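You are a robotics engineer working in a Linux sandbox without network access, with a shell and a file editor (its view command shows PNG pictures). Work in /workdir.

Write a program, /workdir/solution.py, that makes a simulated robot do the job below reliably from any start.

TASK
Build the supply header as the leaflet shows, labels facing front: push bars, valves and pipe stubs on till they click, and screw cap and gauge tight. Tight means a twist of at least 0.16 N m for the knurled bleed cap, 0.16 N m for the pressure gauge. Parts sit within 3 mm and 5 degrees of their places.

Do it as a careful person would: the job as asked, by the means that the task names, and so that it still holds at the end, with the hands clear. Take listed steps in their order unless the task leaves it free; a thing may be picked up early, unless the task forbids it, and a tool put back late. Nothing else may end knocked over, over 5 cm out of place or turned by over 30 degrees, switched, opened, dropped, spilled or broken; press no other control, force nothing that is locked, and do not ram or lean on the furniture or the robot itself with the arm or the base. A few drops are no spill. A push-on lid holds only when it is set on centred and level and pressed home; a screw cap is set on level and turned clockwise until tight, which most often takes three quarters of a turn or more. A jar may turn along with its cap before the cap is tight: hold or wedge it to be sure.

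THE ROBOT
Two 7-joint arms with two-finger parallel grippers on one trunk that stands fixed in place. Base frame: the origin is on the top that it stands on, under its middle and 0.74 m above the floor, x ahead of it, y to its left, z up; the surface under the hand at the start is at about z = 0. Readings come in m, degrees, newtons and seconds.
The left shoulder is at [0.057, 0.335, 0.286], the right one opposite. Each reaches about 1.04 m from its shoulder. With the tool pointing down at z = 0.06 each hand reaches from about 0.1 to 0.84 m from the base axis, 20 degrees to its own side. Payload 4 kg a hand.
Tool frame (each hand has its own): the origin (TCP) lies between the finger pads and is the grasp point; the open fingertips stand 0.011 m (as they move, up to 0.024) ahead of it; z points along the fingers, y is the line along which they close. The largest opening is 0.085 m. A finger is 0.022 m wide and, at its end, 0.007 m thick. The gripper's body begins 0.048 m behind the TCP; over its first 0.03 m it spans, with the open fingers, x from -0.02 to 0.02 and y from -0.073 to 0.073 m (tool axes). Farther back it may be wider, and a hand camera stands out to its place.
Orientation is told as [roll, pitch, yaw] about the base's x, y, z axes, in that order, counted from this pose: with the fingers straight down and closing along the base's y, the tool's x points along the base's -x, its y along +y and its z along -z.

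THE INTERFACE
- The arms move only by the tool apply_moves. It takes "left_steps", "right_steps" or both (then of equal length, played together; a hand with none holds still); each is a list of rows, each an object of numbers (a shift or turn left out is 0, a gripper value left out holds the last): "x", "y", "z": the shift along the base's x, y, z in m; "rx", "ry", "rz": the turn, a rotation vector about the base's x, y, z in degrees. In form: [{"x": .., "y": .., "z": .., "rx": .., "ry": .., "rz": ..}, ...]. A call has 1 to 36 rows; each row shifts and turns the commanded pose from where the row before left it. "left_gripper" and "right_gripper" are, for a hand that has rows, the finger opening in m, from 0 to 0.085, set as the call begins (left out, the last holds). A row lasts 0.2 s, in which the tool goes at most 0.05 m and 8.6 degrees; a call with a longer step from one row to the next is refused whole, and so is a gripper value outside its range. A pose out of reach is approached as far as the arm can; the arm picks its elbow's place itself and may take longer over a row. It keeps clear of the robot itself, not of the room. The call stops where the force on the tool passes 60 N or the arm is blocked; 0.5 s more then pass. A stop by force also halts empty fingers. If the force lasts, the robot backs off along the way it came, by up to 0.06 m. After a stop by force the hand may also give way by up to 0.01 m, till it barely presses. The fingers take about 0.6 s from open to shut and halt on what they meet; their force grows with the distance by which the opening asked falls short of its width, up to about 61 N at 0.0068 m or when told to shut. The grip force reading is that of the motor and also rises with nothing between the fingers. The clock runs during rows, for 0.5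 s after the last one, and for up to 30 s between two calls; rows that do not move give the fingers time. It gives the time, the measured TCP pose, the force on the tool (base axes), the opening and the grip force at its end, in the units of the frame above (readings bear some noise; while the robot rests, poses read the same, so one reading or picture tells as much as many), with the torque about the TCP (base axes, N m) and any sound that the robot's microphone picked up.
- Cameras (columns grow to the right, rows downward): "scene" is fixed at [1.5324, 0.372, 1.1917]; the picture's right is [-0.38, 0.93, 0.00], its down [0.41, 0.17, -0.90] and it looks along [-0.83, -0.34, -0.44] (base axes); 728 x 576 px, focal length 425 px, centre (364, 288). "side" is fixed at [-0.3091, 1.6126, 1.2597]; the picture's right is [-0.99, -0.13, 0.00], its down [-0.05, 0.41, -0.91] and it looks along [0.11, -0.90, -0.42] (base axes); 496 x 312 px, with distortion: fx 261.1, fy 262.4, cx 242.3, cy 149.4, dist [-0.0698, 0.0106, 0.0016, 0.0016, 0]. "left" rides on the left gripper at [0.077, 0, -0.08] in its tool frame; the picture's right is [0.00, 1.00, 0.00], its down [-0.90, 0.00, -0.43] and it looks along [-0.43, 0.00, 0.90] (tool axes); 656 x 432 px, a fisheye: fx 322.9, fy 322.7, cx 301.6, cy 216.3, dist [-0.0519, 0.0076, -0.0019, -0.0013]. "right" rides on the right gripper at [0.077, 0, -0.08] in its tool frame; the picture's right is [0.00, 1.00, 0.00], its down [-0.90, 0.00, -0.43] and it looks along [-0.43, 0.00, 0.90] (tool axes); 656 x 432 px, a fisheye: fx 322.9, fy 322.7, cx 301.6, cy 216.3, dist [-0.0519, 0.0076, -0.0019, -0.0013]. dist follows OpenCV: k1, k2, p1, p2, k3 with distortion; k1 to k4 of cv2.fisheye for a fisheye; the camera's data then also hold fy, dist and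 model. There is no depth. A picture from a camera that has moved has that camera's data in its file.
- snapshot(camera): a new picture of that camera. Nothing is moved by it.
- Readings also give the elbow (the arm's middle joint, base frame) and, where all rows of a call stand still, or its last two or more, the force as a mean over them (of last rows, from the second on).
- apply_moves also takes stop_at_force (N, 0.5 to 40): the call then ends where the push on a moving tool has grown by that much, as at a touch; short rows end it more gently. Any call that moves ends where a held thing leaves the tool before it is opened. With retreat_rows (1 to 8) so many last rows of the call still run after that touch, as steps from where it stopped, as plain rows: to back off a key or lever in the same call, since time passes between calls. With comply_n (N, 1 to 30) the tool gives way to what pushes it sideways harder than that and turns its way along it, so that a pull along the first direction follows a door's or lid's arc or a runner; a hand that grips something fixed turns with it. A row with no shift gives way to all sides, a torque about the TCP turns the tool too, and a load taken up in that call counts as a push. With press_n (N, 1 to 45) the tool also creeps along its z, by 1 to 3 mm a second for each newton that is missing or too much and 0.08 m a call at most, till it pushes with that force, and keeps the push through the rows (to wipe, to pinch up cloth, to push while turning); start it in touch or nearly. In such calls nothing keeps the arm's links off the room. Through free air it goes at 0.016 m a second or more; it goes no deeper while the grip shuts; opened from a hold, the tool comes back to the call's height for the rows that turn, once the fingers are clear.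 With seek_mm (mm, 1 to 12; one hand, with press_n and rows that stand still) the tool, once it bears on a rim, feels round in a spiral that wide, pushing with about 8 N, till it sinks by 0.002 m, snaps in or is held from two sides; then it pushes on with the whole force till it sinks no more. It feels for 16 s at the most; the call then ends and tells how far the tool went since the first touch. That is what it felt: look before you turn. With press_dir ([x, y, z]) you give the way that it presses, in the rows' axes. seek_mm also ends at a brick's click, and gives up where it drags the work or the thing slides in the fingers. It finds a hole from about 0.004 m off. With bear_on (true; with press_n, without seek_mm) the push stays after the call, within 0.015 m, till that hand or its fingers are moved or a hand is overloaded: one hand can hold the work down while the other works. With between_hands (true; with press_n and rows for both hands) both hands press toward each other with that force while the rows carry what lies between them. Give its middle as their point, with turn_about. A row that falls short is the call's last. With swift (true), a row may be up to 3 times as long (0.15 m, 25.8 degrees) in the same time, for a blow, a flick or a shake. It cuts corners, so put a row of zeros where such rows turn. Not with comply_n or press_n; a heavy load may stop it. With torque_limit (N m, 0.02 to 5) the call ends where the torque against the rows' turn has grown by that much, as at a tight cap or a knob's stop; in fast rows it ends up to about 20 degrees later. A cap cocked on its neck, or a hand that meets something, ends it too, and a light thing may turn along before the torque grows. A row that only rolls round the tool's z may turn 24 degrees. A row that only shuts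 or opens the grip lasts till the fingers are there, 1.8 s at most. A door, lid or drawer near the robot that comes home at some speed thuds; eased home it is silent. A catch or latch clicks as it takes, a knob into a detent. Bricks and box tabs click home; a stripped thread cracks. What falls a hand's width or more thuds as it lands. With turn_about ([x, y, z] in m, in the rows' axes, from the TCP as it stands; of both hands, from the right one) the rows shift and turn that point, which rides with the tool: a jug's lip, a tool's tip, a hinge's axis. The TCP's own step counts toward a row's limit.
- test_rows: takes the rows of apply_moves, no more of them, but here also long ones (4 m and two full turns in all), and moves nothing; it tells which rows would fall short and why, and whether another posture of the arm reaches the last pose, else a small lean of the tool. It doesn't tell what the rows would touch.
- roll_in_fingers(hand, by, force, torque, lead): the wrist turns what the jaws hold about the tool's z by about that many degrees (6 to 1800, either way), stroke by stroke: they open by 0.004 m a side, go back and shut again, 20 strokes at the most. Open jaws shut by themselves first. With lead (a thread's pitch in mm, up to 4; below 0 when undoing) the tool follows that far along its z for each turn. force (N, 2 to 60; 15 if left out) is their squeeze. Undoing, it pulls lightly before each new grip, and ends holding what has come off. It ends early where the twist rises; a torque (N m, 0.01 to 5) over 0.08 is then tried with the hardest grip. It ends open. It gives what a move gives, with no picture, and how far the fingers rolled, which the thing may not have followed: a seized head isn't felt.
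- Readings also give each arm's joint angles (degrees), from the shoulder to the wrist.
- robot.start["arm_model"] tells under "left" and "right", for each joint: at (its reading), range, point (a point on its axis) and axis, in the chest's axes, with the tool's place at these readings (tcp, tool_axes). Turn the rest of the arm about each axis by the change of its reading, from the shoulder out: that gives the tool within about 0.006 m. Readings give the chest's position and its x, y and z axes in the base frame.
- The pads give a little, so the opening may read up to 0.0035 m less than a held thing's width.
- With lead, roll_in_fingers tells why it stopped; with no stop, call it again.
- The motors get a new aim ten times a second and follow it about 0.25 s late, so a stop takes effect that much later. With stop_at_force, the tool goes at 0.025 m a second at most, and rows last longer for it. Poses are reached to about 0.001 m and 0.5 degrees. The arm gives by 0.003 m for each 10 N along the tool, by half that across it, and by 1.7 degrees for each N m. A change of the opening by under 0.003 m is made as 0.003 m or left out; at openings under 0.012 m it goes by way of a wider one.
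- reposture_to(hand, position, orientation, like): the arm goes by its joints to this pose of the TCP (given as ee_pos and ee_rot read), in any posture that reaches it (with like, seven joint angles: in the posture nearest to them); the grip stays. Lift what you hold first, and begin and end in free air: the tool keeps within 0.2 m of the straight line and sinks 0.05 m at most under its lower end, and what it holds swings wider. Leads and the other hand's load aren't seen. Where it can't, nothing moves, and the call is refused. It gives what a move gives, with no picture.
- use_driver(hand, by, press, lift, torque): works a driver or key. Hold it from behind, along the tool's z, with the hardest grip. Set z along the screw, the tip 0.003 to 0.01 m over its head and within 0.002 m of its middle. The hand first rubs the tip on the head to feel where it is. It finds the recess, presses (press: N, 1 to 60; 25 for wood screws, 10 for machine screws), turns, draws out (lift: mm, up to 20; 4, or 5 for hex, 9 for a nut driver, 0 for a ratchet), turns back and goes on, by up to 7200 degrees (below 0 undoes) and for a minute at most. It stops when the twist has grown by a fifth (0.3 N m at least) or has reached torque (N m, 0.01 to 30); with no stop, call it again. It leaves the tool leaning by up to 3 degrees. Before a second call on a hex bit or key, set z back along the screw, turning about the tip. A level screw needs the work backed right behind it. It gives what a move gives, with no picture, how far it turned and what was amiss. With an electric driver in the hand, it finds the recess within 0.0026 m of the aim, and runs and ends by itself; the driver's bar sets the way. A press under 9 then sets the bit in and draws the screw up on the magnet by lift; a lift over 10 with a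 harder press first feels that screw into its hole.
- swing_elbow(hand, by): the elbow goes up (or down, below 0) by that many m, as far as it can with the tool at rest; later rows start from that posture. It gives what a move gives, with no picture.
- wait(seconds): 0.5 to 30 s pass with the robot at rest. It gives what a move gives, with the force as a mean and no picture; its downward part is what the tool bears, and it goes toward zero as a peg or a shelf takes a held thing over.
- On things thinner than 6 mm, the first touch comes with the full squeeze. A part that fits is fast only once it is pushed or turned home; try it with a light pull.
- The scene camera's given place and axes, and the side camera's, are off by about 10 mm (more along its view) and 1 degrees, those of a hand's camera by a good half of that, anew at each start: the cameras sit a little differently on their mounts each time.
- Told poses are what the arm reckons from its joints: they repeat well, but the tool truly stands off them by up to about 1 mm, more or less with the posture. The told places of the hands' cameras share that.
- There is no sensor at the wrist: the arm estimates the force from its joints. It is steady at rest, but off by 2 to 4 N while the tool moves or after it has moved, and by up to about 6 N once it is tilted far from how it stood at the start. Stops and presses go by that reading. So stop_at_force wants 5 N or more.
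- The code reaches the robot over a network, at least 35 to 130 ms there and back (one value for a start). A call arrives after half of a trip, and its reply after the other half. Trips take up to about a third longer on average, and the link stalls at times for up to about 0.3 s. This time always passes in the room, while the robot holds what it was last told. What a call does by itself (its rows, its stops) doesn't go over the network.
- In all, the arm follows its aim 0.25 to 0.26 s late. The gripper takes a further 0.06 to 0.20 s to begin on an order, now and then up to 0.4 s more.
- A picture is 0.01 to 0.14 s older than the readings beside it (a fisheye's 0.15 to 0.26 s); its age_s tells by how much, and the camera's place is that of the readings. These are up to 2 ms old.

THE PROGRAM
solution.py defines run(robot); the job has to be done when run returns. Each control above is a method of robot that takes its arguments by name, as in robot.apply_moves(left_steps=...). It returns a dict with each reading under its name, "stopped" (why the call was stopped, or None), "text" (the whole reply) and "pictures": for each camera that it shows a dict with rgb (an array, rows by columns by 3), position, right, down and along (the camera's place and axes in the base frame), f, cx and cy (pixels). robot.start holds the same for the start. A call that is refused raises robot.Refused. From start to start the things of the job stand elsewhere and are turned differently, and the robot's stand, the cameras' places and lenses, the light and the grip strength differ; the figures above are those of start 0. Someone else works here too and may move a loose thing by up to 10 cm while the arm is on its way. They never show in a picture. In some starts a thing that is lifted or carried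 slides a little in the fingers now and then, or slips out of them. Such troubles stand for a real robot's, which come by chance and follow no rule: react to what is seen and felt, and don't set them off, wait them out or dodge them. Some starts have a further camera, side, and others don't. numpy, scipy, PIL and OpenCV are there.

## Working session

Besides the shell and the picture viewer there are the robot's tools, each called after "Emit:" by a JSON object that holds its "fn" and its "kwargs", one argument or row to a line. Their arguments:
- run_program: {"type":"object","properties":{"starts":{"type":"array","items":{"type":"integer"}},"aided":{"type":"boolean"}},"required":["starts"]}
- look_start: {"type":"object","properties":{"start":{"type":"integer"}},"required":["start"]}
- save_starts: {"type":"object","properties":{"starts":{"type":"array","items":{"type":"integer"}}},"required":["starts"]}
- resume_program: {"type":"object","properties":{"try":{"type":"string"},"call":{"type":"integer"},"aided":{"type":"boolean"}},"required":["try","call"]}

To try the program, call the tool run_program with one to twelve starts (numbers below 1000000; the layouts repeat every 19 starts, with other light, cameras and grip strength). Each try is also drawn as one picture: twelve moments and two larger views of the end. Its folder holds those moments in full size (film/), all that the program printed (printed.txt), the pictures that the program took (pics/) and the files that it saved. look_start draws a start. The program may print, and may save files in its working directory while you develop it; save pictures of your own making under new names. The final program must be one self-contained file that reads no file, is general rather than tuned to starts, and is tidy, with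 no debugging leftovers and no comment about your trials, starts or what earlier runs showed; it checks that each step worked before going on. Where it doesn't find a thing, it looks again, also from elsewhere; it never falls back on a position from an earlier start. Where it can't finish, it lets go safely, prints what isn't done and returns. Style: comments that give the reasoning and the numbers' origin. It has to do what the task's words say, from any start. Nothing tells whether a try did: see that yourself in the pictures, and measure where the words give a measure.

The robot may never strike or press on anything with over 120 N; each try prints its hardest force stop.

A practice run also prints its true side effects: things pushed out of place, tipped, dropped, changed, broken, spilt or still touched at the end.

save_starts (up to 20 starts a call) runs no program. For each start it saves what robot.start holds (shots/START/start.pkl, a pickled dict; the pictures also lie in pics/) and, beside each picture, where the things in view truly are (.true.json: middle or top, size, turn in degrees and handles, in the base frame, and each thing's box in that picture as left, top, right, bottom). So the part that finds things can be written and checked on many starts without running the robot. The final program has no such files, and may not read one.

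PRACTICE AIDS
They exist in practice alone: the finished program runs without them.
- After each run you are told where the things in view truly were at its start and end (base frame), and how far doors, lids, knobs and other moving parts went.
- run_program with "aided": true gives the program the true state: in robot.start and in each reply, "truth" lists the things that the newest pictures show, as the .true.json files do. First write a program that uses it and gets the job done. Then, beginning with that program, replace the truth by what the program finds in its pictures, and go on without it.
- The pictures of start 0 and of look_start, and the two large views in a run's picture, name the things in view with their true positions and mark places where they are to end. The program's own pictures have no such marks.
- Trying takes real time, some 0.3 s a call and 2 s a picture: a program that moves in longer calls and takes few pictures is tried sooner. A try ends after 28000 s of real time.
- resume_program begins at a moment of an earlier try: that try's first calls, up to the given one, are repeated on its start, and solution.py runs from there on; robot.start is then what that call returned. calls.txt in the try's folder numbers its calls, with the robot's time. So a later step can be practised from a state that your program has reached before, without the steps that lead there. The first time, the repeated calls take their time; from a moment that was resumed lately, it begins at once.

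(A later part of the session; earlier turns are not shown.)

Emit:
{"fn": "run_program", "kwargs": {
  "starts": [185,186,187,188,189,191,192,194,195,196,200,201],
  "aided": true
}}

```text
start 185: the program crashed; ended at 2633 s after 1239 calls; force stops 0; side effects: none; picture: runs/019_start185/film.png
truly, at the start (base frame, m): hot header bar middle [0.417, 0.537, 0.025], turned -86.0 degrees; cold header bar middle [0.425, 0.272, 0.025], turned -84.0 degrees; knurled bleed cap middle [0.357, 0.178, 0.009], turned -89.0 degrees; pressure gauge middle [0.283, 0.18, 0.018], turned -162.0 degrees; red valve middle [0.288, 0.571, 0.012], turned -144.0 degrees; red valve middle [0.365, 0.692, 0.027], turned -108.0 degrees; red valve middle [0.296, 0.651, 0.027], turned -64.0 degrees; red pipe stub middle [0.178, 0.207, 0.041], turned -124.0 degrees; red pipe stub middle [0.151, 0.165, 0.041], turned -124.0 degrees; red pipe stub middle [0.123, 0.123, 0.041], turned -124.0 degrees; blue valve middle [0.145, 0.587, 0.027], turned -83.0 degrees; blue valve middle [0.238, 0.644, 0.027], turned -94.0 degrees; blue valve middle [0.111, 0.695, 0.027], turned -110.0 degrees; blue pipe stub middle [0.137, 0.234, 0.041], turned -124.0 degrees; blue pipe stub middle [0.109, 0.192, 0.041], turned -124.0 degrees; blue pipe stub middle [0.081, 0.151, 0.041], turned -124.0 degrees
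truly, at the end (base frame, m): hot header bar middle [0.307, 0.4, 0.049], turned -90.0 degrees; cold header bar middle [0.223, 0.387, 0.055], turned -90.0 degrees; knurled bleed cap middle [0.307, 0.317, 0.065], turned -53.0 degrees; pressure gauge middle [0.312, 0.103, 0.018], turned 31.0 degrees; red valve middle [0.303, 0.485, 0.082], turned -87.0 degrees; red valve middle [0.303, 0.371, 0.082], turned -88.0 degrees; red valve middle [0.303, 0.429, 0.082], turned -91.0 degrees; red pipe stub middle [0.179, 0.206, 0.041], turned -125.0 degrees; red pipe stub middle [0.301, 0.46, 0.118], turned 11.0 degrees; red pipe stub middle [0.307, 0.371, 0.125], turned -26.0 degrees; blue valve middle [0.145, 0.587, 0.027], turned -83.0 degrees; blue valve middle [0.238, 0.644, 0.027], turned -95.0 degrees; blue valve middle [0.111, 0.695, 0.027], turned -110.0 degrees; blue pipe stub middle [0.137, 0.234, 0.041], turned -124.0 degrees; blue pipe stub middle [0.109, 0.192, 0.041], turned -124.0 degrees; blue pipe stub middle [0.081, 0.151, 0.041], turned -124.0 degrees
given up gauge the gauge does not go in
Traceback (most recent call last):
  File "solution.py", line 2185, in run
    try: _run(SPY)
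         ~~~~^^^^^
  File "solution.py", line 2049, in run
    fitter.build()
    ~~~~~~~~~~~~^^
  File "solution.py", line 2167, in build
    try: _build(F)
         ~~~~~~^^^
  File "solution.py", line 2032, in build
    self.survey()
    ~~~~~~~~~~~^^
  File "solution.py", line 1698, in survey
    self.bench.survey([(step.kind, self.seat(step)) for step in self.due()] if self.bench.board else [])
    ~~~~~~~~~~~~~~~~~^^^^^^^^^^^^^^^^^^^^^^^^^^^^^^^^^^^^^^^^^^^^^^^^^^^^^^^^^^^^^^^^^^^^^^^^^^^^^^^^^^^
  File "solution.py", line 2175, in survey
    if NOW[0]>2600: raise KeyError('time')
                    ^^^^^^^^^^^^^^^^^^^^^^
KeyError: 'time'

start 186: the program ran to its end; ended at 2659 s after 1245 calls; force stops 0; side effects: none; picture: runs/019_start186/film.png
truly, at the start (base frame, m): hot header bar middle [0.416, 0.161, 0.025], turned -74.0 degrees; cold header bar middle [0.427, -0.131, 0.025], turned -97.0 degrees; knurled bleed cap middle [0.367, -0.15, 0.009], turned -89.0 degrees; pressure gauge middle [0.378, -0.287, 0.018], turned -87.0 degrees; red valve middle [0.309, 0.219, 0.012], turned -121.0 degrees; red valve middle [0.332, 0.318, 0.027], turned -91.0 degrees; red valve middle [0.29, 0.369, 0.027], turned -87.0 degrees; red pipe stub middle [0.289, -0.134, 0.041], turned -89.0 degrees; red pipe stub middle [0.29, -0.184, 0.041], turned -89.0 degrees; red pipe stub middle [0.291, -0.234, 0.041], turned -89.0 degrees; blue valve middle [0.114, 0.242, 0.027], turned -54.0 degrees; blue valve middle [0.133, 0.178, 0.027], turned -119.0 degrees; blue valve middle [0.174, 0.33, 0.027], turned -71.0 degrees; blue pipe stub middle [0.239, -0.135, 0.041], turned -89.0 degrees; blue pipe stub middle [0.24, -0.185, 0.041], turned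 -89.0 degrees; blue pipe stub middle [0.241, -0.235, 0.041], turned -89.0 degrees
truly, at the end (base frame, m): hot header bar middle [0.307, 0.05, 0.049], turned -90.0 degrees; cold header bar middle [0.223, 0.05, 0.049], turned -90.0 degrees; knurled bleed cap middle [0.307, -0.033, 0.064], turned -70.0 degrees; pressure gauge middle [0.223, -0.033, 0.073], turned -72.0 degrees; red valve middle [0.303, 0.135, 0.082], turned -90.0 degrees; red valve middle [0.302, 0.021, 0.082], turned -91.0 degrees; red valve middle [0.303, 0.078, 0.082], turned -87.0 degrees; red pipe stub middle [0.307, 0.021, 0.125], turned -75.0 degrees; red pipe stub middle [0.307, 0.078, 0.125], turned -69.0 degrees; blue valve middle [0.219, 0.135, 0.082], turned -90.0 degrees; blue valve middle [0.219, 0.021, 0.082], turned -90.0 degrees; blue valve middle [0.219, 0.078, 0.082], turned -92.0 degrees; blue pipe stub middle [0.223, 0.021, 0.125], turned -73.0 degrees; blue pipe stub middle [0.281, 0.138, 0.026], turned 7.0 degrees; blue pipe stub middle [0.241, -0.235, 0.041], turned -89.0 degrees; drawer base middle [0.133, 0.786, 0.035], turned -90.0 degrees
given up blue stub no blue stub can be got to its seat
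Stopped: no blue stub can be got to its seat. Not fitted: blue stub, blue stub

start 187: the program ran to its end; ended at 2491 s after 1186 calls; force stops 0; side effects: none; picture: runs/019_start187/film.png
truly, at the start (base frame, m): hot header bar middle [0.396, 0.346, 0.025], turned -70.0 degrees; cold header bar middle [0.405, 0.066, 0.025], turned -86.0 degrees; knurled bleed cap middle [0.345, -0.053, 0.009], turned -95.0 degrees; pressure gauge middle [0.418, -0.118, 0.018], turned -63.0 degrees; red valve middle [0.303, 0.397, 0.027], turned -82.0 degrees; red valve middle [0.284, 0.464, 0.027], turned -100.0 degrees; red valve middle [0.342, 0.517, 0.012], turned -85.0 degrees; red pipe stub middle [0.272, -0.027, 0.041], turned -123.0 degrees; red pipe stub middle [0.244, -0.069, 0.041], turned -123.0 degrees; red pipe stub middle [0.217, -0.111, 0.041], turned -123.0 degrees; blue valve middle [0.132, 0.395, 0.027], turned -110.0 degrees; blue valve middle [0.175, 0.454, 0.027], turned -93.0 degrees; blue valve middle [0.237, 0.511, 0.027], turned -82.0 degrees; blue pipe stub middle [0.23, 0.0, 0.041], turned -123.0 degrees; blue pipe stub middle [0.202, -0.042, 0.041], turned -123.0 degrees; blue pipe stub middle [0.175, -0.084, 0.041], turned -123.0 degrees
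truly, at the end (base frame, m): hot header bar middle [0.307, 0.2, 0.049], turned -90.0 degrees; cold header bar middle [0.223, 0.2, 0.049], turned -90.0 degrees; knurled bleed cap middle [0.307, 0.117, 0.065], turned -166.0 degrees; pressure gauge middle [0.223, 0.117, 0.073], turned -19.0 degrees; red valve middle [0.302, 0.171, 0.082], turned -92.0 degrees; red valve middle [0.303, 0.285, 0.082], turned -89.0 degrees; red valve middle [0.303, 0.228, 0.082], turned -89.0 degrees; red pipe stub middle [0.307, 0.171, 0.125], turned -120.0 degrees; red pipe stub middle [0.307, 0.228, 0.125], turned -138.0 degrees; red pipe stub middle [0.26, 0.032, 0.008], turned 69.0 degrees; blue valve middle [0.132, 0.395, 0.027], turned -110.0 degrees; blue valve middle [0.175, 0.454, 0.027], turned -93.0 degrees; blue valve middle [0.237, 0.511, 0.027], turned -82.0 degrees; blue pipe stub middle [0.23, 0.0, 0.041], turned -123.0 degrees; blue pipe stub middle [0.202, -0.042, 0.041], turned -123.0 degrees; blue pipe stub middle [0.175, -0.084, 0.041], turned -123.0 degrees
given up red stub no red stub can be got to its seat
Stopped: no red stub can be got to its seat. Not fitted: red stub, blue valve, blue valve, blue valve, blue stub, blue stub, blue stub

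start 188: the program ran to its end; ended at 2112 s after 1090 calls; force stops 0; side effects: none; picture: runs/019_start188/film.png
truly, at the start (base frame, m): hot header bar middle [0.44, 0.442, 0.025], turned -90.0 degrees; cold header bar middle [0.4, 0.19, 0.025], turned -88.0 degrees; knurled bleed cap middle [0.348, 0.066, 0.009], turned -84.0 degrees; pressure gauge middle [0.319, -0.008, 0.018], turned -111.0 degrees; red valve middle [0.375, 0.509, 0.012], turned -9.0 degrees; red valve middle [0.373, 0.584, 0.027], turned -123.0 degrees; red valve middle [0.3, 0.541, 0.027], turned -88.0 degrees; red pipe stub middle [0.252, 0.089, 0.041], turned -97.0 degrees; red pipe stub middle [0.247, 0.039, 0.041], turned -97.0 degrees; red pipe stub middle [0.241, -0.011, 0.041], turned -97.0 degrees; blue valve middle [0.103, 0.459, 0.027], turned -82.0 degrees; blue valve middle [0.242, 0.483, 0.027], turned -107.0 degrees; blue valve middle [0.152, 0.626, 0.012], turned 53.0 degrees; blue pipe stub middle [0.203, 0.094, 0.041], turned -97.0 degrees; blue pipe stub middle [0.197, 0.045, 0.041], turned -97.0 degrees; blue pipe stub middle [0.191, -0.005, 0.041], turned -97.0 degrees
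truly, at the end (base frame, m): hot header bar middle [0.307, 0.3, 0.049], turned -90.0 degrees; cold header bar middle [0.223, 0.3, 0.049], turned -90.0 degrees; knurled bleed cap middle [0.307, 0.217, 0.064], turned -82.0 degrees; pressure gauge middle [0.223, 0.217, 0.073], turned -131.0 degrees; red valve middle [0.303, 0.386, 0.083], turned -89.0 degrees; red valve middle [0.303, 0.328, 0.082], turned -91.0 degrees; red valve middle [0.303, 0.271, 0.082], turned -90.0 degrees; red pipe stub middle [0.308, 0.328, 0.125], turned -155.0 degrees; red pipe stub middle [0.308, 0.387, 0.125], turned 24.0 degrees; blue valve middle [0.219, 0.328, 0.082], turned -89.0 degrees; blue valve middle [0.219, 0.271, 0.082], turned -90.0 degrees; blue valve middle [0.219, 0.385, 0.082], turned -90.0 degrees; blue pipe stub middle [0.223, 0.271, 0.125], turned -18.0 degrees; blue pipe stub middle [0.224, 0.385, 0.125], turned -10.0 degrees; blue pipe stub middle [0.224, 0.329, 0.125], turned 129.0 degrees; long divider middle [0.115, 0.836, 0.028], turned 0.0 degrees

start 189: the program crashed; ended at 2762 s after 1297 calls; force stops 0; side effects: none; picture: runs/019_start189/film.png
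truly, at the start (base frame, m): hot header bar middle [0.403, 0.598, 0.025], turned -74.0 degrees; cold header bar middle [0.424, 0.347, 0.025], turned -111.0 degrees; knurled bleed cap middle [0.317, 0.183, 0.009], turned -122.0 degrees; pressure gauge middle [0.408, 0.102, 0.018], turned -129.0 degrees; red valve middle [0.319, 0.576, 0.027], turned -95.0 degrees; red valve middle [0.312, 0.632, 0.027], turned -104.0 degrees; red valve middle [0.289, 0.688, 0.027], turned -68.0 degrees; red pipe stub middle [0.234, 0.166, 0.041], turned -116.0 degrees; red pipe stub middle [0.212, 0.122, 0.041], turned -116.0 degrees; red pipe stub middle [0.19, 0.077, 0.041], turned -116.0 degrees; blue valve middle [0.123, 0.516, 0.027], turned -61.0 degrees; blue valve middle [0.24, 0.59, 0.027], turned -89.0 degrees; blue valve middle [0.115, 0.589, 0.027], turned -57.0 degrees; blue pipe stub middle [0.189, 0.189, 0.041], turned -116.0 degrees; blue pipe stub middle [0.167, 0.144, 0.041], turned -116.0 degrees; blue pipe stub middle [0.145, 0.099, 0.041], turned -116.0 degrees
truly, at the end (base frame, m): hot header bar middle [0.307, 0.4, 0.049], turned -90.0 degrees; cold header bar middle [0.223, 0.392, 0.055], turned -90.0 degrees; knurled bleed cap middle [0.307, 0.317, 0.064], turned -89.0 degrees; pressure gauge middle [0.428, 0.099, 0.018], turned 36.0 degrees; red valve middle [0.303, 0.485, 0.082], turned -88.0 degrees; red valve middle [0.303, 0.428, 0.082], turned -91.0 degrees; red valve middle [0.303, 0.371, 0.082], turned -90.0 degrees; red pipe stub middle [0.307, 0.371, 0.125], turned -17.0 degrees; red pipe stub middle [0.307, 0.428, 0.125], turned -22.0 degrees; red pipe stub middle [0.307, 0.485, 0.125], turned 20.0 degrees; blue valve middle [0.077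, 0.489, 0.018], turned -171.0 degrees; blue valve middle [0.241, 0.585, 0.027], turned -92.0 degrees; blue valve middle [0.13, 0.47, 0.012], turned -37.0 degrees; blue pipe stub middle [0.189, 0.189, 0.041], turned -116.0 degrees; blue pipe stub middle [0.167, 0.144, 0.041], turned -116.0 degrees; blue pipe stub middle [0.145, 0.099, 0.041], turned -116.0 degrees
given up gauge the gauge does not go in
Traceback (most recent call last):
  File "solution.py", line 2185, in run
    try: _run(SPY)
         ~~~~^^^^^
  File "solution.py", line 2049, in run
    fitter.build()
    ~~~~~~~~~~~~^^
  File "solution.py", line 2167, in build
    try: _build(F)
         ~~~~~~^^^
  File "solution.py", line 2032, in build
    self.survey()
    ~~~~~~~~~~~^^
  File "solution.py", line 1698, in survey
    self.bench.survey([(step.kind, self.seat(step)) for step in self.due()] if self.bench.board else [])
    ~~~~~~~~~~~~~~~~~^^^^^^^^^^^^^^^^^^^^^^^^^^^^^^^^^^^^^^^^^^^^^^^^^^^^^^^^^^^^^^^^^^^^^^^^^^^^^^^^^^^
  File "solution.py", line 2175, in survey
    if NOW[0]>2600: raise KeyError('time')
                    ^^^^^^^^^^^^^^^^^^^^^^
KeyError: 'time'

start 191: the program crashed; ended at 2706 s after 1501 calls; force stops 0; side effects: none; picture: runs/019_start191/film.png
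truly, at the start (base frame, m): hot header bar middle [0.394, 0.566, 0.025], turned -91.0 degrees; cold header bar middle [0.427, 0.226, 0.025], turned -95.0 degrees; knurled bleed cap middle [0.296, 0.188, 0.009], turned -113.0 degrees; pressure gauge middle [0.274, 0.118, 0.018], turned -94.0 degrees; red valve middle [0.174, 0.608, 0.027], turned -95.0 degrees; red valve middle [0.319, 0.665, 0.027], turned -111.0 degrees; red valve middle [0.323, 0.616, 0.027], turned -96.0 degrees; red pipe stub middle [0.195, 0.204, 0.041], turned -115.0 degrees; red pipe stub middle [0.173, 0.159, 0.041], turned -115.0 degrees; red pipe stub middle [0.152, 0.114, 0.041], turned -115.0 degrees; blue valve middle [0.14, 0.496, 0.027], turned -64.0 degrees; blue valve middle [0.228, 0.599, 0.027], turned -77.0 degrees; blue valve middle [0.117, 0.586, 0.027], turned -124.0 degrees; blue pipe stub middle [0.15, 0.226, 0.041], turned -115.0 degrees; blue pipe stub middle [0.128, 0.181, 0.041], turned -115.0 degrees; blue pipe stub middle [0.107, 0.136, 0.041], turned -115.0 degrees
truly, at the end (base frame, m): hot header bar middle [0.307, 0.4, 0.049], turned -90.0 degrees; cold header bar middle [0.261, 0.373, 0.031], turned -91.0 degrees; knurled bleed cap middle [0.296, 0.188, 0.009], turned -113.0 degrees; pressure gauge middle [0.274, 0.118, 0.018], turned -94.0 degrees; red valve middle [0.174, 0.608, 0.027], turned -95.0 degrees; red valve middle [0.319, 0.665, 0.027], turned -111.0 degrees; red valve middle [0.323, 0.616, 0.027], turned -96.0 degrees; red pipe stub middle [0.195, 0.204, 0.041], turned -115.0 degrees; red pipe stub middle [0.173, 0.159, 0.041], turned -115.0 degrees; red pipe stub middle [0.152, 0.114, 0.041], turned -115.0 degrees; blue valve middle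 [0.14, 0.496, 0.027], turned -64.0 degrees; blue valve middle [0.228, 0.599, 0.027], turned -77.0 degrees; blue valve middle [0.117, 0.586, 0.027], turned -124.0 degrees; blue pipe stub middle [0.15, 0.226, 0.041], turned -115.0 degrees; blue pipe stub middle [0.128, 0.181, 0.041], turned -115.0 degrees; blue pipe stub middle [0.107, 0.136, 0.041], turned -115.0 degrees
Traceback (most recent call last):
  File "solution.py", line 2185, in run
    try: _run(SPY)
         ~~~~^^^^^
  File "solution.py", line 2049, in run
    fitter.build()
    ~~~~~~~~~~~~^^
  File "solution.py", line 2167, in build
    try: _build(F)
         ~~~~~~^^^
  File "solution.py", line 2036, in build
    self.install(max(self.due(), key=lambda step: levels.get(step.kind, 0)))
    ~~~~~~~~~~~~^^^^^^^^^^^^^^^^^^^^^^^^^^^^^^^^^^^^^^^^^^^^^^^^^^^^^^^^^^^^
  File "solution.py", line 1974, in install
    self.shove(move, tool)
    ~~~~~~~~~~^^^^^^^^^^^^
  File "solution.py", line 1815, in shove
    self.survey()
    ~~~~~~~~~~~^^
  File "solution.py", line 1698, in survey
    self.bench.survey([(step.kind, self.seat(step)) for step in self.due()] if self.bench.board else [])
    ~~~~~~~~~~~~~~~~~^^^^^^^^^^^^^^^^^^^^^^^^^^^^^^^^^^^^^^^^^^^^^^^^^^^^^^^^^^^^^^^^^^^^^^^^^^^^^^^^^^^
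  File "solution.py", line 2175, in survey
    if NOW[0]>2600: raise KeyError('time')
                    ^^^^^^^^^^^^^^^^^^^^^^
KeyError: 'time'

start 192: the program crashed; ended at 2680 s after 1392 calls; force stops 0; side effects: none; picture: runs/019_start192/film.png
truly, at the start (base frame, m): hot header bar middle [0.419, 0.54, 0.013], turned 89.0 degrees; cold header bar middle [0.412, 0.26, 0.025], turned -97.0 degrees; knurled bleed cap middle [0.316, 0.12, 0.009], turned -94.0 degrees; pressure gauge middle [0.407, 0.092, 0.018], turned -142.0 degrees; red valve middle [0.353, 0.585, 0.027], turned -89.0 degrees; red valve middle [0.313, 0.637, 0.027], turned -75.0 degrees; red valve middle [0.391, 0.694, 0.027], turned -78.0 degrees; red pipe stub middle [0.222, 0.21, 0.041], turned -100.0 degrees; red pipe stub middle [0.213, 0.161, 0.041], turned -100.0 degrees; red pipe stub middle [0.205, 0.112, 0.041], turned -100.0 degrees; blue valve middle [0.116, 0.578, 0.027], turned -112.0 degrees; blue valve middle [0.241, 0.627, 0.027], turned -69.0 degrees; blue valve middle [0.122, 0.681, 0.027], turned -79.0 degrees; blue pipe stub middle [0.173, 0.219, 0.041], turned -100.0 degrees; blue pipe stub middle [0.164, 0.17, 0.041], turned -100.0 degrees; blue pipe stub middle [0.156, 0.12, 0.041], turned -100.0 degrees
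truly, at the end (base frame, m): hot header bar middle [0.307, 0.4, 0.049], turned -90.0 degrees; cold header bar middle [0.223, 0.4, 0.049], turned -90.0 degrees; knurled bleed cap middle [0.307, 0.317, 0.065], turned -59.0 degrees; pressure gauge middle [0.223, 0.317, 0.073], turned -171.0 degrees; red valve middle [0.303, 0.371, 0.083], turned -91.0 degrees; red valve middle [0.303, 0.428, 0.083], turned -95.0 degrees; red valve middle [0.302, 0.485, 0.082], turned -91.0 degrees; red pipe stub middle [0.109, 0.265, 0.008], turned -164.0 degrees; red pipe stub middle [0.308, 0.427, 0.125], turned 7.0 degrees; red pipe stub middle [0.308, 0.371, 0.125], turned -28.0 degrees; blue valve middle [0.219, 0.485, 0.082], turned -89.0 degrees; blue valve middle [0.219, 0.371, 0.082], turned -92.0 degrees; blue valve middle [0.219, 0.428, 0.082], turned -91.0 degrees; blue pipe stub middle [0.255, 0.399, 0.044], turned -15.0 degrees; blue pipe stub middle [0.223, 0.427, 0.125], turned 21.0 degrees; blue pipe stub middle [0.224, 0.371, 0.125], turned 20.0 degrees
given up red stub no red stub can be got to its seat
Traceback (most recent call last):
  File "solution.py", line 2185, in run
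    try: _run(SPY)
         ~~~~^^^^^
  File "solution.py", line 2049, in run
    fitter.build()
    ~~~~~~~~~~~~^^
  File "solution.py", line 2167, in build
    try: _build(F)
         ~~~~~~^^^
  File "solution.py", line 2032, in build
    self.survey()
    ~~~~~~~~~~~^^
  File "solution.py", line 1698, in survey
    self.bench.survey([(step.kind, self.seat(step)) for step in self.due()] if self.bench.board else [])
    ~~~~~~~~~~~~~~~~~^^^^^^^^^^^^^^^^^^^^^^^^^^^^^^^^^^^^^^^^^^^^^^^^^^^^^^^^^^^^^^^^^^^^^^^^^^^^^^^^^^^
  File "solution.py", line 2175, in survey
    if NOW[0]>2600: raise KeyError('time')
                    ^^^^^^^^^^^^^^^^^^^^^^
KeyError: 'time'

start 194: the program crashed; ended at 2727 s after 1359 calls; force stops 0; side effects: wj leg1 tipped; wj leg3 tipped; wj leg1 was pushed out of place; wj leg3 was pushed out of place; picture: runs/019_start194/film.png
truly, at the start (base frame, m): hot header bar middle [0.42, 0.465, 0.025], turned -103.0 degrees; cold header bar middle [0.429, 0.164, 0.025], turned -101.0 degrees; knurled bleed cap middle [0.288, 0.12, 0.009], turned -102.0 degrees; pressure gauge middle [0.319, -0.006, 0.018], turned -127.0 degrees; red valve middle [0.346, 0.477, 0.027], turned -104.0 degrees; red valve middle [0.295, 0.529, 0.027], turned -102.0 degrees; red valve middle [0.293, 0.601, 0.027], turned -82.0 degrees; red pipe stub middle [0.135, 0.18, 0.041], turned -80.0 degrees; red pipe stub middle [0.143, 0.131, 0.041], turned -80.0 degrees; red pipe stub middle [0.152, 0.081, 0.041], turned -80.0 degrees; blue valve middle [0.239, 0.49, 0.027], turned -95.0 degrees; blue valve middle [0.182, 0.535, 0.027], turned -96.0 degrees; blue valve middle [0.176, 0.616, 0.027], turned -94.0 degrees; blue pipe stub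 middle [0.086, 0.171, 0.041], turned -80.0 degrees; blue pipe stub middle [0.094, 0.122, 0.041], turned -80.0 degrees; blue pipe stub middle [0.103, 0.073, 0.041], turned -80.0 degrees
truly, at the end (base frame, m): hot header bar middle [0.215, -0.01, 0.042], turned 59.0 degrees; cold header bar middle [0.223, 0.3, 0.049], turned -90.0 degrees; knurled bleed cap middle [0.308, 0.221, 0.027], turned -18.0 degrees; pressure gauge middle [0.223, 0.217, 0.073], turned -107.0 degrees; red valve middle [0.303, 0.271, 0.045], turned -90.0 degrees; red valve middle [0.305, 0.329, 0.045], turned -95.0 degrees; red valve middle [0.393, 0.536, 0.027], turned 120.0 degrees; red pipe stub middle [0.135, 0.18, 0.041], turned -80.0 degrees; red pipe stub middle [0.143, 0.131, 0.041], turned -80.0 degrees; red pipe stub middle [0.152, 0.081, 0.041], turned -80.0 degrees; blue valve middle [0.239, 0.49, 0.027], turned -95.0 degrees; blue valve middle [0.182, 0.535, 0.027], turned -96.0 degrees; blue valve middle [0.176, 0.616, 0.027], turned -94.0 degrees; blue pipe stub middle [0.086, 0.171, 0.041], turned -80.0 degrees; blue pipe stub middle [0.094, 0.122, 0.041], turned -80.0 degrees; blue pipe stub middle [0.103, 0.073, 0.041], turned -80.0 degrees
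given up bleed cap no bleed cap can be got to its seat
given up red valve the red valve did not click
Traceback (most recent call last):
  File "solution.py", line 2185, in run
    try: _run(SPY)
         ~~~~^^^^^
  File "solution.py", line 2049, in run
    fitter.build()
    ~~~~~~~~~~~~^^
  File "solution.py", line 2167, in build
    try: _build(F)
         ~~~~~~^^^
  File "solution.py", line 2032, in build
    self.survey()
    ~~~~~~~~~~~^^
  File "solution.py", line 1698, in survey
    self.bench.survey([(step.kind, self.seat(step)) for step in self.due()] if self.bench.board else [])
    ~~~~~~~~~~~~~~~~~^^^^^^^^^^^^^^^^^^^^^^^^^^^^^^^^^^^^^^^^^^^^^^^^^^^^^^^^^^^^^^^^^^^^^^^^^^^^^^^^^^^
  File "solution.py", line 2175, in survey
    if NOW[0]>2600: raise KeyError('time')
                    ^^^^^^^^^^^^^^^^^^^^^^
KeyError: 'time'

start 195: the program ran to its end; ended at 1252 s after 607 calls; force stops 0; side effects: none; picture: runs/019_start195/film.png
truly, at the start (base frame, m): hot header bar middle [0.395, 0.535, 0.025], turned -78.0 degrees; cold header bar middle [0.413, 0.216, 0.025], turned -89.0 degrees; knurled bleed cap middle [0.331, 0.191, 0.009], turned -96.0 degrees; pressure gauge middle [0.337, 0.117, 0.018], turned -113.0 degrees; red valve middle [0.319, 0.611, 0.027], turned -92.0 degrees; red valve middle [0.304, 0.669, 0.027], turned -84.0 degrees; red valve middle [0.371, 0.697, 0.027], turned -114.0 degrees; red pipe stub middle [0.243, 0.206, 0.041], turned -84.0 degrees; red pipe stub middle [0.248, 0.156, 0.041], turned -84.0 degrees; red pipe stub middle [0.253, 0.106, 0.041], turned -84.0 degrees; blue valve middle [0.126, 0.51, 0.027], turned -99.0 degrees; blue valve middle [0.214, 0.604, 0.027], turned -71.0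 degrees; blue valve middle [0.143, 0.663, 0.027], turned -77.0 degrees; blue pipe stub middle [0.193, 0.201, 0.041], turned -84.0 degrees; blue pipe stub middle [0.199, 0.151, 0.041], turned -84.0 degrees; blue pipe stub middle [0.204, 0.101, 0.041], turned -84.0 degrees
truly, at the end (base frame, m): hot header bar middle [0.307, 0.4, 0.049], turned -90.0 degrees; cold header bar middle [0.223, 0.4, 0.049], turned -90.0 degrees; knurled bleed cap middle [0.307, 0.317, 0.065], turned -69.0 degrees; pressure gauge middle [0.223, 0.317, 0.073], turned -78.0 degrees; red valve middle [0.303, 0.429, 0.083], turned -91.0 degrees; red valve middle [0.303, 0.485, 0.083], turned -90.0 degrees; red valve middle [0.303, 0.371, 0.082], turned -91.0 degrees; red pipe stub middle [0.308, 0.486, 0.125], turned -17.0 degrees; red pipe stub middle [0.309, 0.43, 0.125], turned 24.0 degrees; red pipe stub middle [0.307, 0.371, 0.125], turned -25.0 degrees; blue valve middle [0.219, 0.485, 0.082], turned -89.0 degrees; blue valve middle [0.219, 0.371, 0.082], turned -91.0 degrees; blue valve middle [0.219, 0.428, 0.082], turned -90.0 degrees; blue pipe stub middle [0.224, 0.486, 0.125], turned 23.0 degrees; blue pipe stub middle [0.224, 0.429, 0.125], turned 53.0 degrees; blue pipe stub middle [0.223, 0.371, 0.125], turned 6.0 degrees

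start 196: the program ran to its end; ended at 2513 s after 1214 calls; force stops 0; side effects: none; picture: runs/019_start196/film.png
truly, at the start (base frame, m): hot header bar middle [0.416, 0.269, 0.013], turned -76.0 degrees; cold header bar middle [0.449, -0.065, 0.025], turned -91.0 degrees; knurled bleed cap middle [0.26, -0.1, 0.009], turned -116.0 degrees; pressure gauge middle [0.245, -0.194, 0.018], turned -118.0 degrees; red valve middle [0.316, 0.308, 0.027], turned -90.0 degrees; red valve middle [0.321, 0.352, 0.027], turned -92.0 degrees; red valve middle [0.285, 0.413, 0.027], turned -101.0 degrees; red pipe stub middle [0.165, -0.095, 0.041], turned -109.0 degrees; red pipe stub middle [0.148, -0.143, 0.041], turned -109.0 degrees; red pipe stub middle [0.132, -0.19, 0.041], turned -109.0 degrees; blue valve middle [0.213, 0.299, 0.027], turned -98.0 degrees; blue valve middle [0.177, 0.382, 0.027], turned -89.0 degrees; blue valve middle [0.231, 0.415, 0.027], turned -90.0 degrees; blue pipe stub middle [0.118, -0.079, 0.041], turned -109.0 degrees; blue pipe stub middle [0.101, -0.126, 0.041], turned -109.0 degrees; blue pipe stub middle [0.085, -0.173, 0.041], turned -109.0 degrees
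truly, at the end (base frame, m): hot header bar middle [0.307, 0.1, 0.049], turned -90.0 degrees; cold header bar middle [0.223, 0.1, 0.049], turned -90.0 degrees; knurled bleed cap middle [0.307, 0.017, 0.064], turned 172.0 degrees; pressure gauge middle [0.223, 0.017, 0.073], turned -43.0 degrees; red valve middle [0.303, 0.128, 0.082], turned -88.0 degrees; red valve middle [0.303, 0.185, 0.082], turned -89.0 degrees; red valve middle [0.303, 0.071, 0.082], turned -91.0 degrees; red pipe stub middle [0.308, 0.071, 0.125], turned -75.0 degrees; red pipe stub middle [0.307, 0.128, 0.125], turned -79.0 degrees; red pipe stub middle [0.307, 0.185, 0.125], turned 101.0 degrees; blue valve middle [0.219, 0.128, 0.082], turned -90.0 degrees; blue valve middle [0.219, 0.185, 0.082], turned -88.0 degrees; blue valve middle [0.219, 0.071, 0.082], turned -90.0 degrees; blue pipe stub middle [0.224, 0.07, 0.125], turned -79.0 degrees; blue pipe stub middle [0.223, 0.128, 0.125], turned -82.0 degrees; blue pipe stub middle [0.223, 0.185, 0.125], turned 177.0 degrees

start 200: the program ran to its end; ended at 1171 s after 541 calls; force stops 0; side effects: none; picture: runs/019_start200/film.png
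truly, at the start (base frame, m): hot header bar middle [0.459, 0.236, 0.025], turned -90.0 degrees; cold header bar middle [0.425, -0.046, 0.013], turned 100.0 degrees; knurled bleed cap middle [0.35, -0.12, 0.009], turned -90.0 degrees; pressure gauge middle [0.42, -0.241, 0.018], turned -78.0 degrees; red valve middle [0.318, 0.302, 0.027], turned -114.0 degrees; red valve middle [0.398, 0.345, 0.027], turned -91.0 degrees; red valve middle [0.341, 0.383, 0.027], turned -111.0 degrees; red pipe stub middle [0.263, -0.108, 0.041], turned -74.0 degrees; red pipe stub middle [0.278, -0.156, 0.041], turned -74.0 degrees; red pipe stub middle [0.292, -0.204, 0.041], turned -74.0 degrees; blue valve middle [0.125, 0.241, 0.027], turned -89.0 degrees; blue valve middle [0.161, 0.307, 0.027], turned -96.0 degrees; blue valve middle [0.203, 0.394, 0.027], turned -58.0 degrees; blue pipe stub middle [0.215, -0.122, 0.041], turned -74.0 degrees; blue pipe stub middle [0.23, -0.17, 0.041], turned -74.0 degrees; blue pipe stub middle [0.244, -0.218, 0.041], turned -74.0 degrees
truly, at the end (base frame, m): hot header bar middle [0.307, 0.1, 0.049], turned -90.0 degrees; cold header bar middle [0.223, 0.1, 0.049], turned -90.0 degrees; knurled bleed cap middle [0.307, 0.017, 0.064], turned -60.0 degrees; pressure gauge middle [0.223, 0.017, 0.073], turned -8.0 degrees; red valve middle [0.303, 0.128, 0.082], turned -90.0 degrees; red valve middle [0.303, 0.071, 0.082], turned -90.0 degrees; red valve middle [0.303, 0.185, 0.082], turned -90.0 degrees; red pipe stub middle [0.307, 0.127, 0.125], turned -131.0 degrees; red pipe stub middle [0.307, 0.071, 0.125], turned -54.0 degrees; red pipe stub middle [0.308, 0.185, 0.125], turned -60.0 degrees; blue valve middle [0.219,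 0.185, 0.082], turned -91.0 degrees; blue valve middle [0.218, 0.128, 0.082], turned -90.0 degrees; blue valve middle [0.219, 0.071, 0.082], turned -90.0 degrees; blue pipe stub middle [0.223, 0.127, 0.125], turned -60.0 degrees; blue pipe stub middle [0.223, 0.071, 0.125], turned -61.0 degrees; blue pipe stub middle [0.224, 0.184, 0.125], turned -56.0 degrees

start 201: the program ran to its end; ended at 2037 s after 1036 calls; force stops 0; side effects: none; picture: runs/019_start201/film.png
truly, at the start (base frame, m): hot header bar middle [0.4, 0.266, 0.013], turned -95.0 degrees; cold header bar middle [0.414, -0.062, 0.025], turned -97.0 degrees; knurled bleed cap middle [0.334, -0.159, 0.009], turned 177.0 degrees; pressure gauge middle [0.386, -0.236, 0.018], turned -93.0 degrees; red valve middle [0.285, 0.287, 0.027], turned -70.0 degrees; red valve middle [0.318, 0.36, 0.027], turned -86.0 degrees; red valve middle [0.298, 0.407, 0.027], turned -81.0 degrees; red pipe stub middle [0.153, -0.114, 0.041], turned -58.0 degrees; red pipe stub middle [0.179, -0.157, 0.041], turned -58.0 degrees; red pipe stub middle [0.206, -0.199, 0.041], turned -58.0 degrees; blue valve middle [0.129, 0.184, 0.027], turned -69.0 degrees; blue valve middle [0.14, 0.25, 0.027], turned -77.0 degrees; blue valve middle [0.179, 0.38, 0.027], turned -101.0 degrees; blue pipe stub middle [0.11, -0.141, 0.041], turned -58.0 degrees; blue pipe stub middle [0.137, -0.183, 0.041], turned -58.0 degrees; blue pipe stub middle [0.163, -0.226, 0.041], turned -58.0 degrees
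truly, at the end (base frame, m): hot header bar middle [0.307, 0.1, 0.049], turned -90.0 degrees; cold header bar middle [0.223, 0.1, 0.049], turned -90.0 degrees; knurled bleed cap middle [0.307, 0.017, 0.065], turned -165.0 degrees; pressure gauge middle [0.223, 0.017, 0.073], turned -56.0 degrees; red valve middle [0.303, 0.071, 0.082], turned -89.0 degrees; red valve middle [0.303, 0.128, 0.082], turned -90.0 degrees; red valve middle [0.303, 0.185, 0.082], turned -88.0 degrees; red pipe stub middle [0.307, 0.128, 0.125], turned 20.0 degrees; red pipe stub middle [0.307, 0.071, 0.125], turned -27.0 degrees; red pipe stub middle [0.307, 0.185, 0.125], turned 39.0 degrees; blue valve middle [0.218, 0.128, 0.082], turned -89.0 degrees; blue valve middle [0.219, 0.185, 0.082], turned -91.0 degrees; blue valve middle [0.219, 0.071, 0.082], turned -92.0 degrees; blue pipe stub middle [0.223, 0.071, 0.125], turned -51.0 degrees; blue pipe stub middle [0.222, 0.127, 0.125], turned -23.0 degrees; blue pipe stub middle [0.223, 0.185, 0.125], turned -107.0 degrees
```

```bash
cd /workdir; wc -l src/*.py; python3 /tmp/s7.py 019 2>&1 | head -120
```

```text
   339 src/p1_motion.py
   236 src/p2_shapes.py
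   213 src/p3_vision.py
   315 src/p4_search.py
   154 src/p5_bench.py
   391 src/p6_plan.py
   408 src/p7_work.py
  2056 total
== 185
   112 red bar [([392,428,13],90)] | F ok
   330 REAL SLIP [] | S T F ok
   551 gauge [([309,150,21],92)] | S S
   691 REAL SLIP [] | S S S F doubt | F notin | F notin | F notin FAIL
   2123 red stub [([306,460,117],89)] | F notin | F notin | F notin ...
== 186
   117 red bar [] | F ok
   1168 red valve [([394,140,12],91)] | S gone | S F F ok
   1822 blue valve [([260,87,45],180)] | S S S F ok
   2134 blue stub [([281,138,26],89)] | noplan | noplan | noplan | noplan | noplan FAIL
== 187
   321 bleed cap [] | F ok
   579 REAL SLIP [] | F ok
   1266 red valve [([347,397,18],92)] | H | S F ok
   1592 red stub [] | F ok
   1793 red stub [([260,32,8],89)] | F ok
== 188
   402 gauge [([329,119,18],65)] | H | S F ok
   1174 red valve [([379,464,12],91),([152,626,12],91)] | S S S F ok
   1755 blue stub [] | F ok
   1906 blue stub [([279,143,21],65)] | S F ok
== 189
   1686 red stub [([318,117,8],89)] | F ok
   1924 red stub [] | F ok
   2087 blue valve [([77,489,18],91),([130,470,12],91)] | F notin | F notin | F notin | F notin ...
== 191
   110 red bar [] | F gone | F ok
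   377 blue bar [([260,355,31],90)] | H | H | H | H | H | H | H | H | loop | H | H | H | H | H | H | H | H | loop | H | H ...
== 192
   240 gauge [([285,222,18],180)] | S S S S F ok
   726 red valve [([405,747,12],91)] | F ok
   870 red valve [([341,691,12],91),([405,747,12],91)] | S F ok
   1520 red stub [([109,265,8],89)] | S noway | noplan | noplan | noplan | noplan FAIL
   2409 blue stub [([109,265,8],89),([255,399,44],55)] | noplan | noplan | noplan ...
== 194
   172 gauge [] | F ok
   1707 REAL SLIP [] | F ?the red valve did not click | F ?the red valve did not click | F ?the red valve did not click FAIL
== 195
   185 gauge [([293,187,18],65)] | S F ok
   706 red valve [([322,722,12],91)] | S F ok
== 196
   389 bleed cap [([224,-71,9],180)] | S S S S F ok
   877 red valve [([379,189,18],92)] | F doubt | F ok
   1535 REAL SLIP [] | S S F ok
   2153 blue valve [([86,196,12],91)] | S F ok
== 200
   460 red valve [([281,317,12],91)] | F ok
== 201
   123 blue bar [([400,266,13],90),([441,-67,13],90)] | S T F ok
   509 REAL SLIP [] | F ok
   1032 blue valve [([107,227,12],91),([129,292,12],91)] | F
   1150 REAL SLIP [] | S F ok
   1830 blue stub [] | F ok
```

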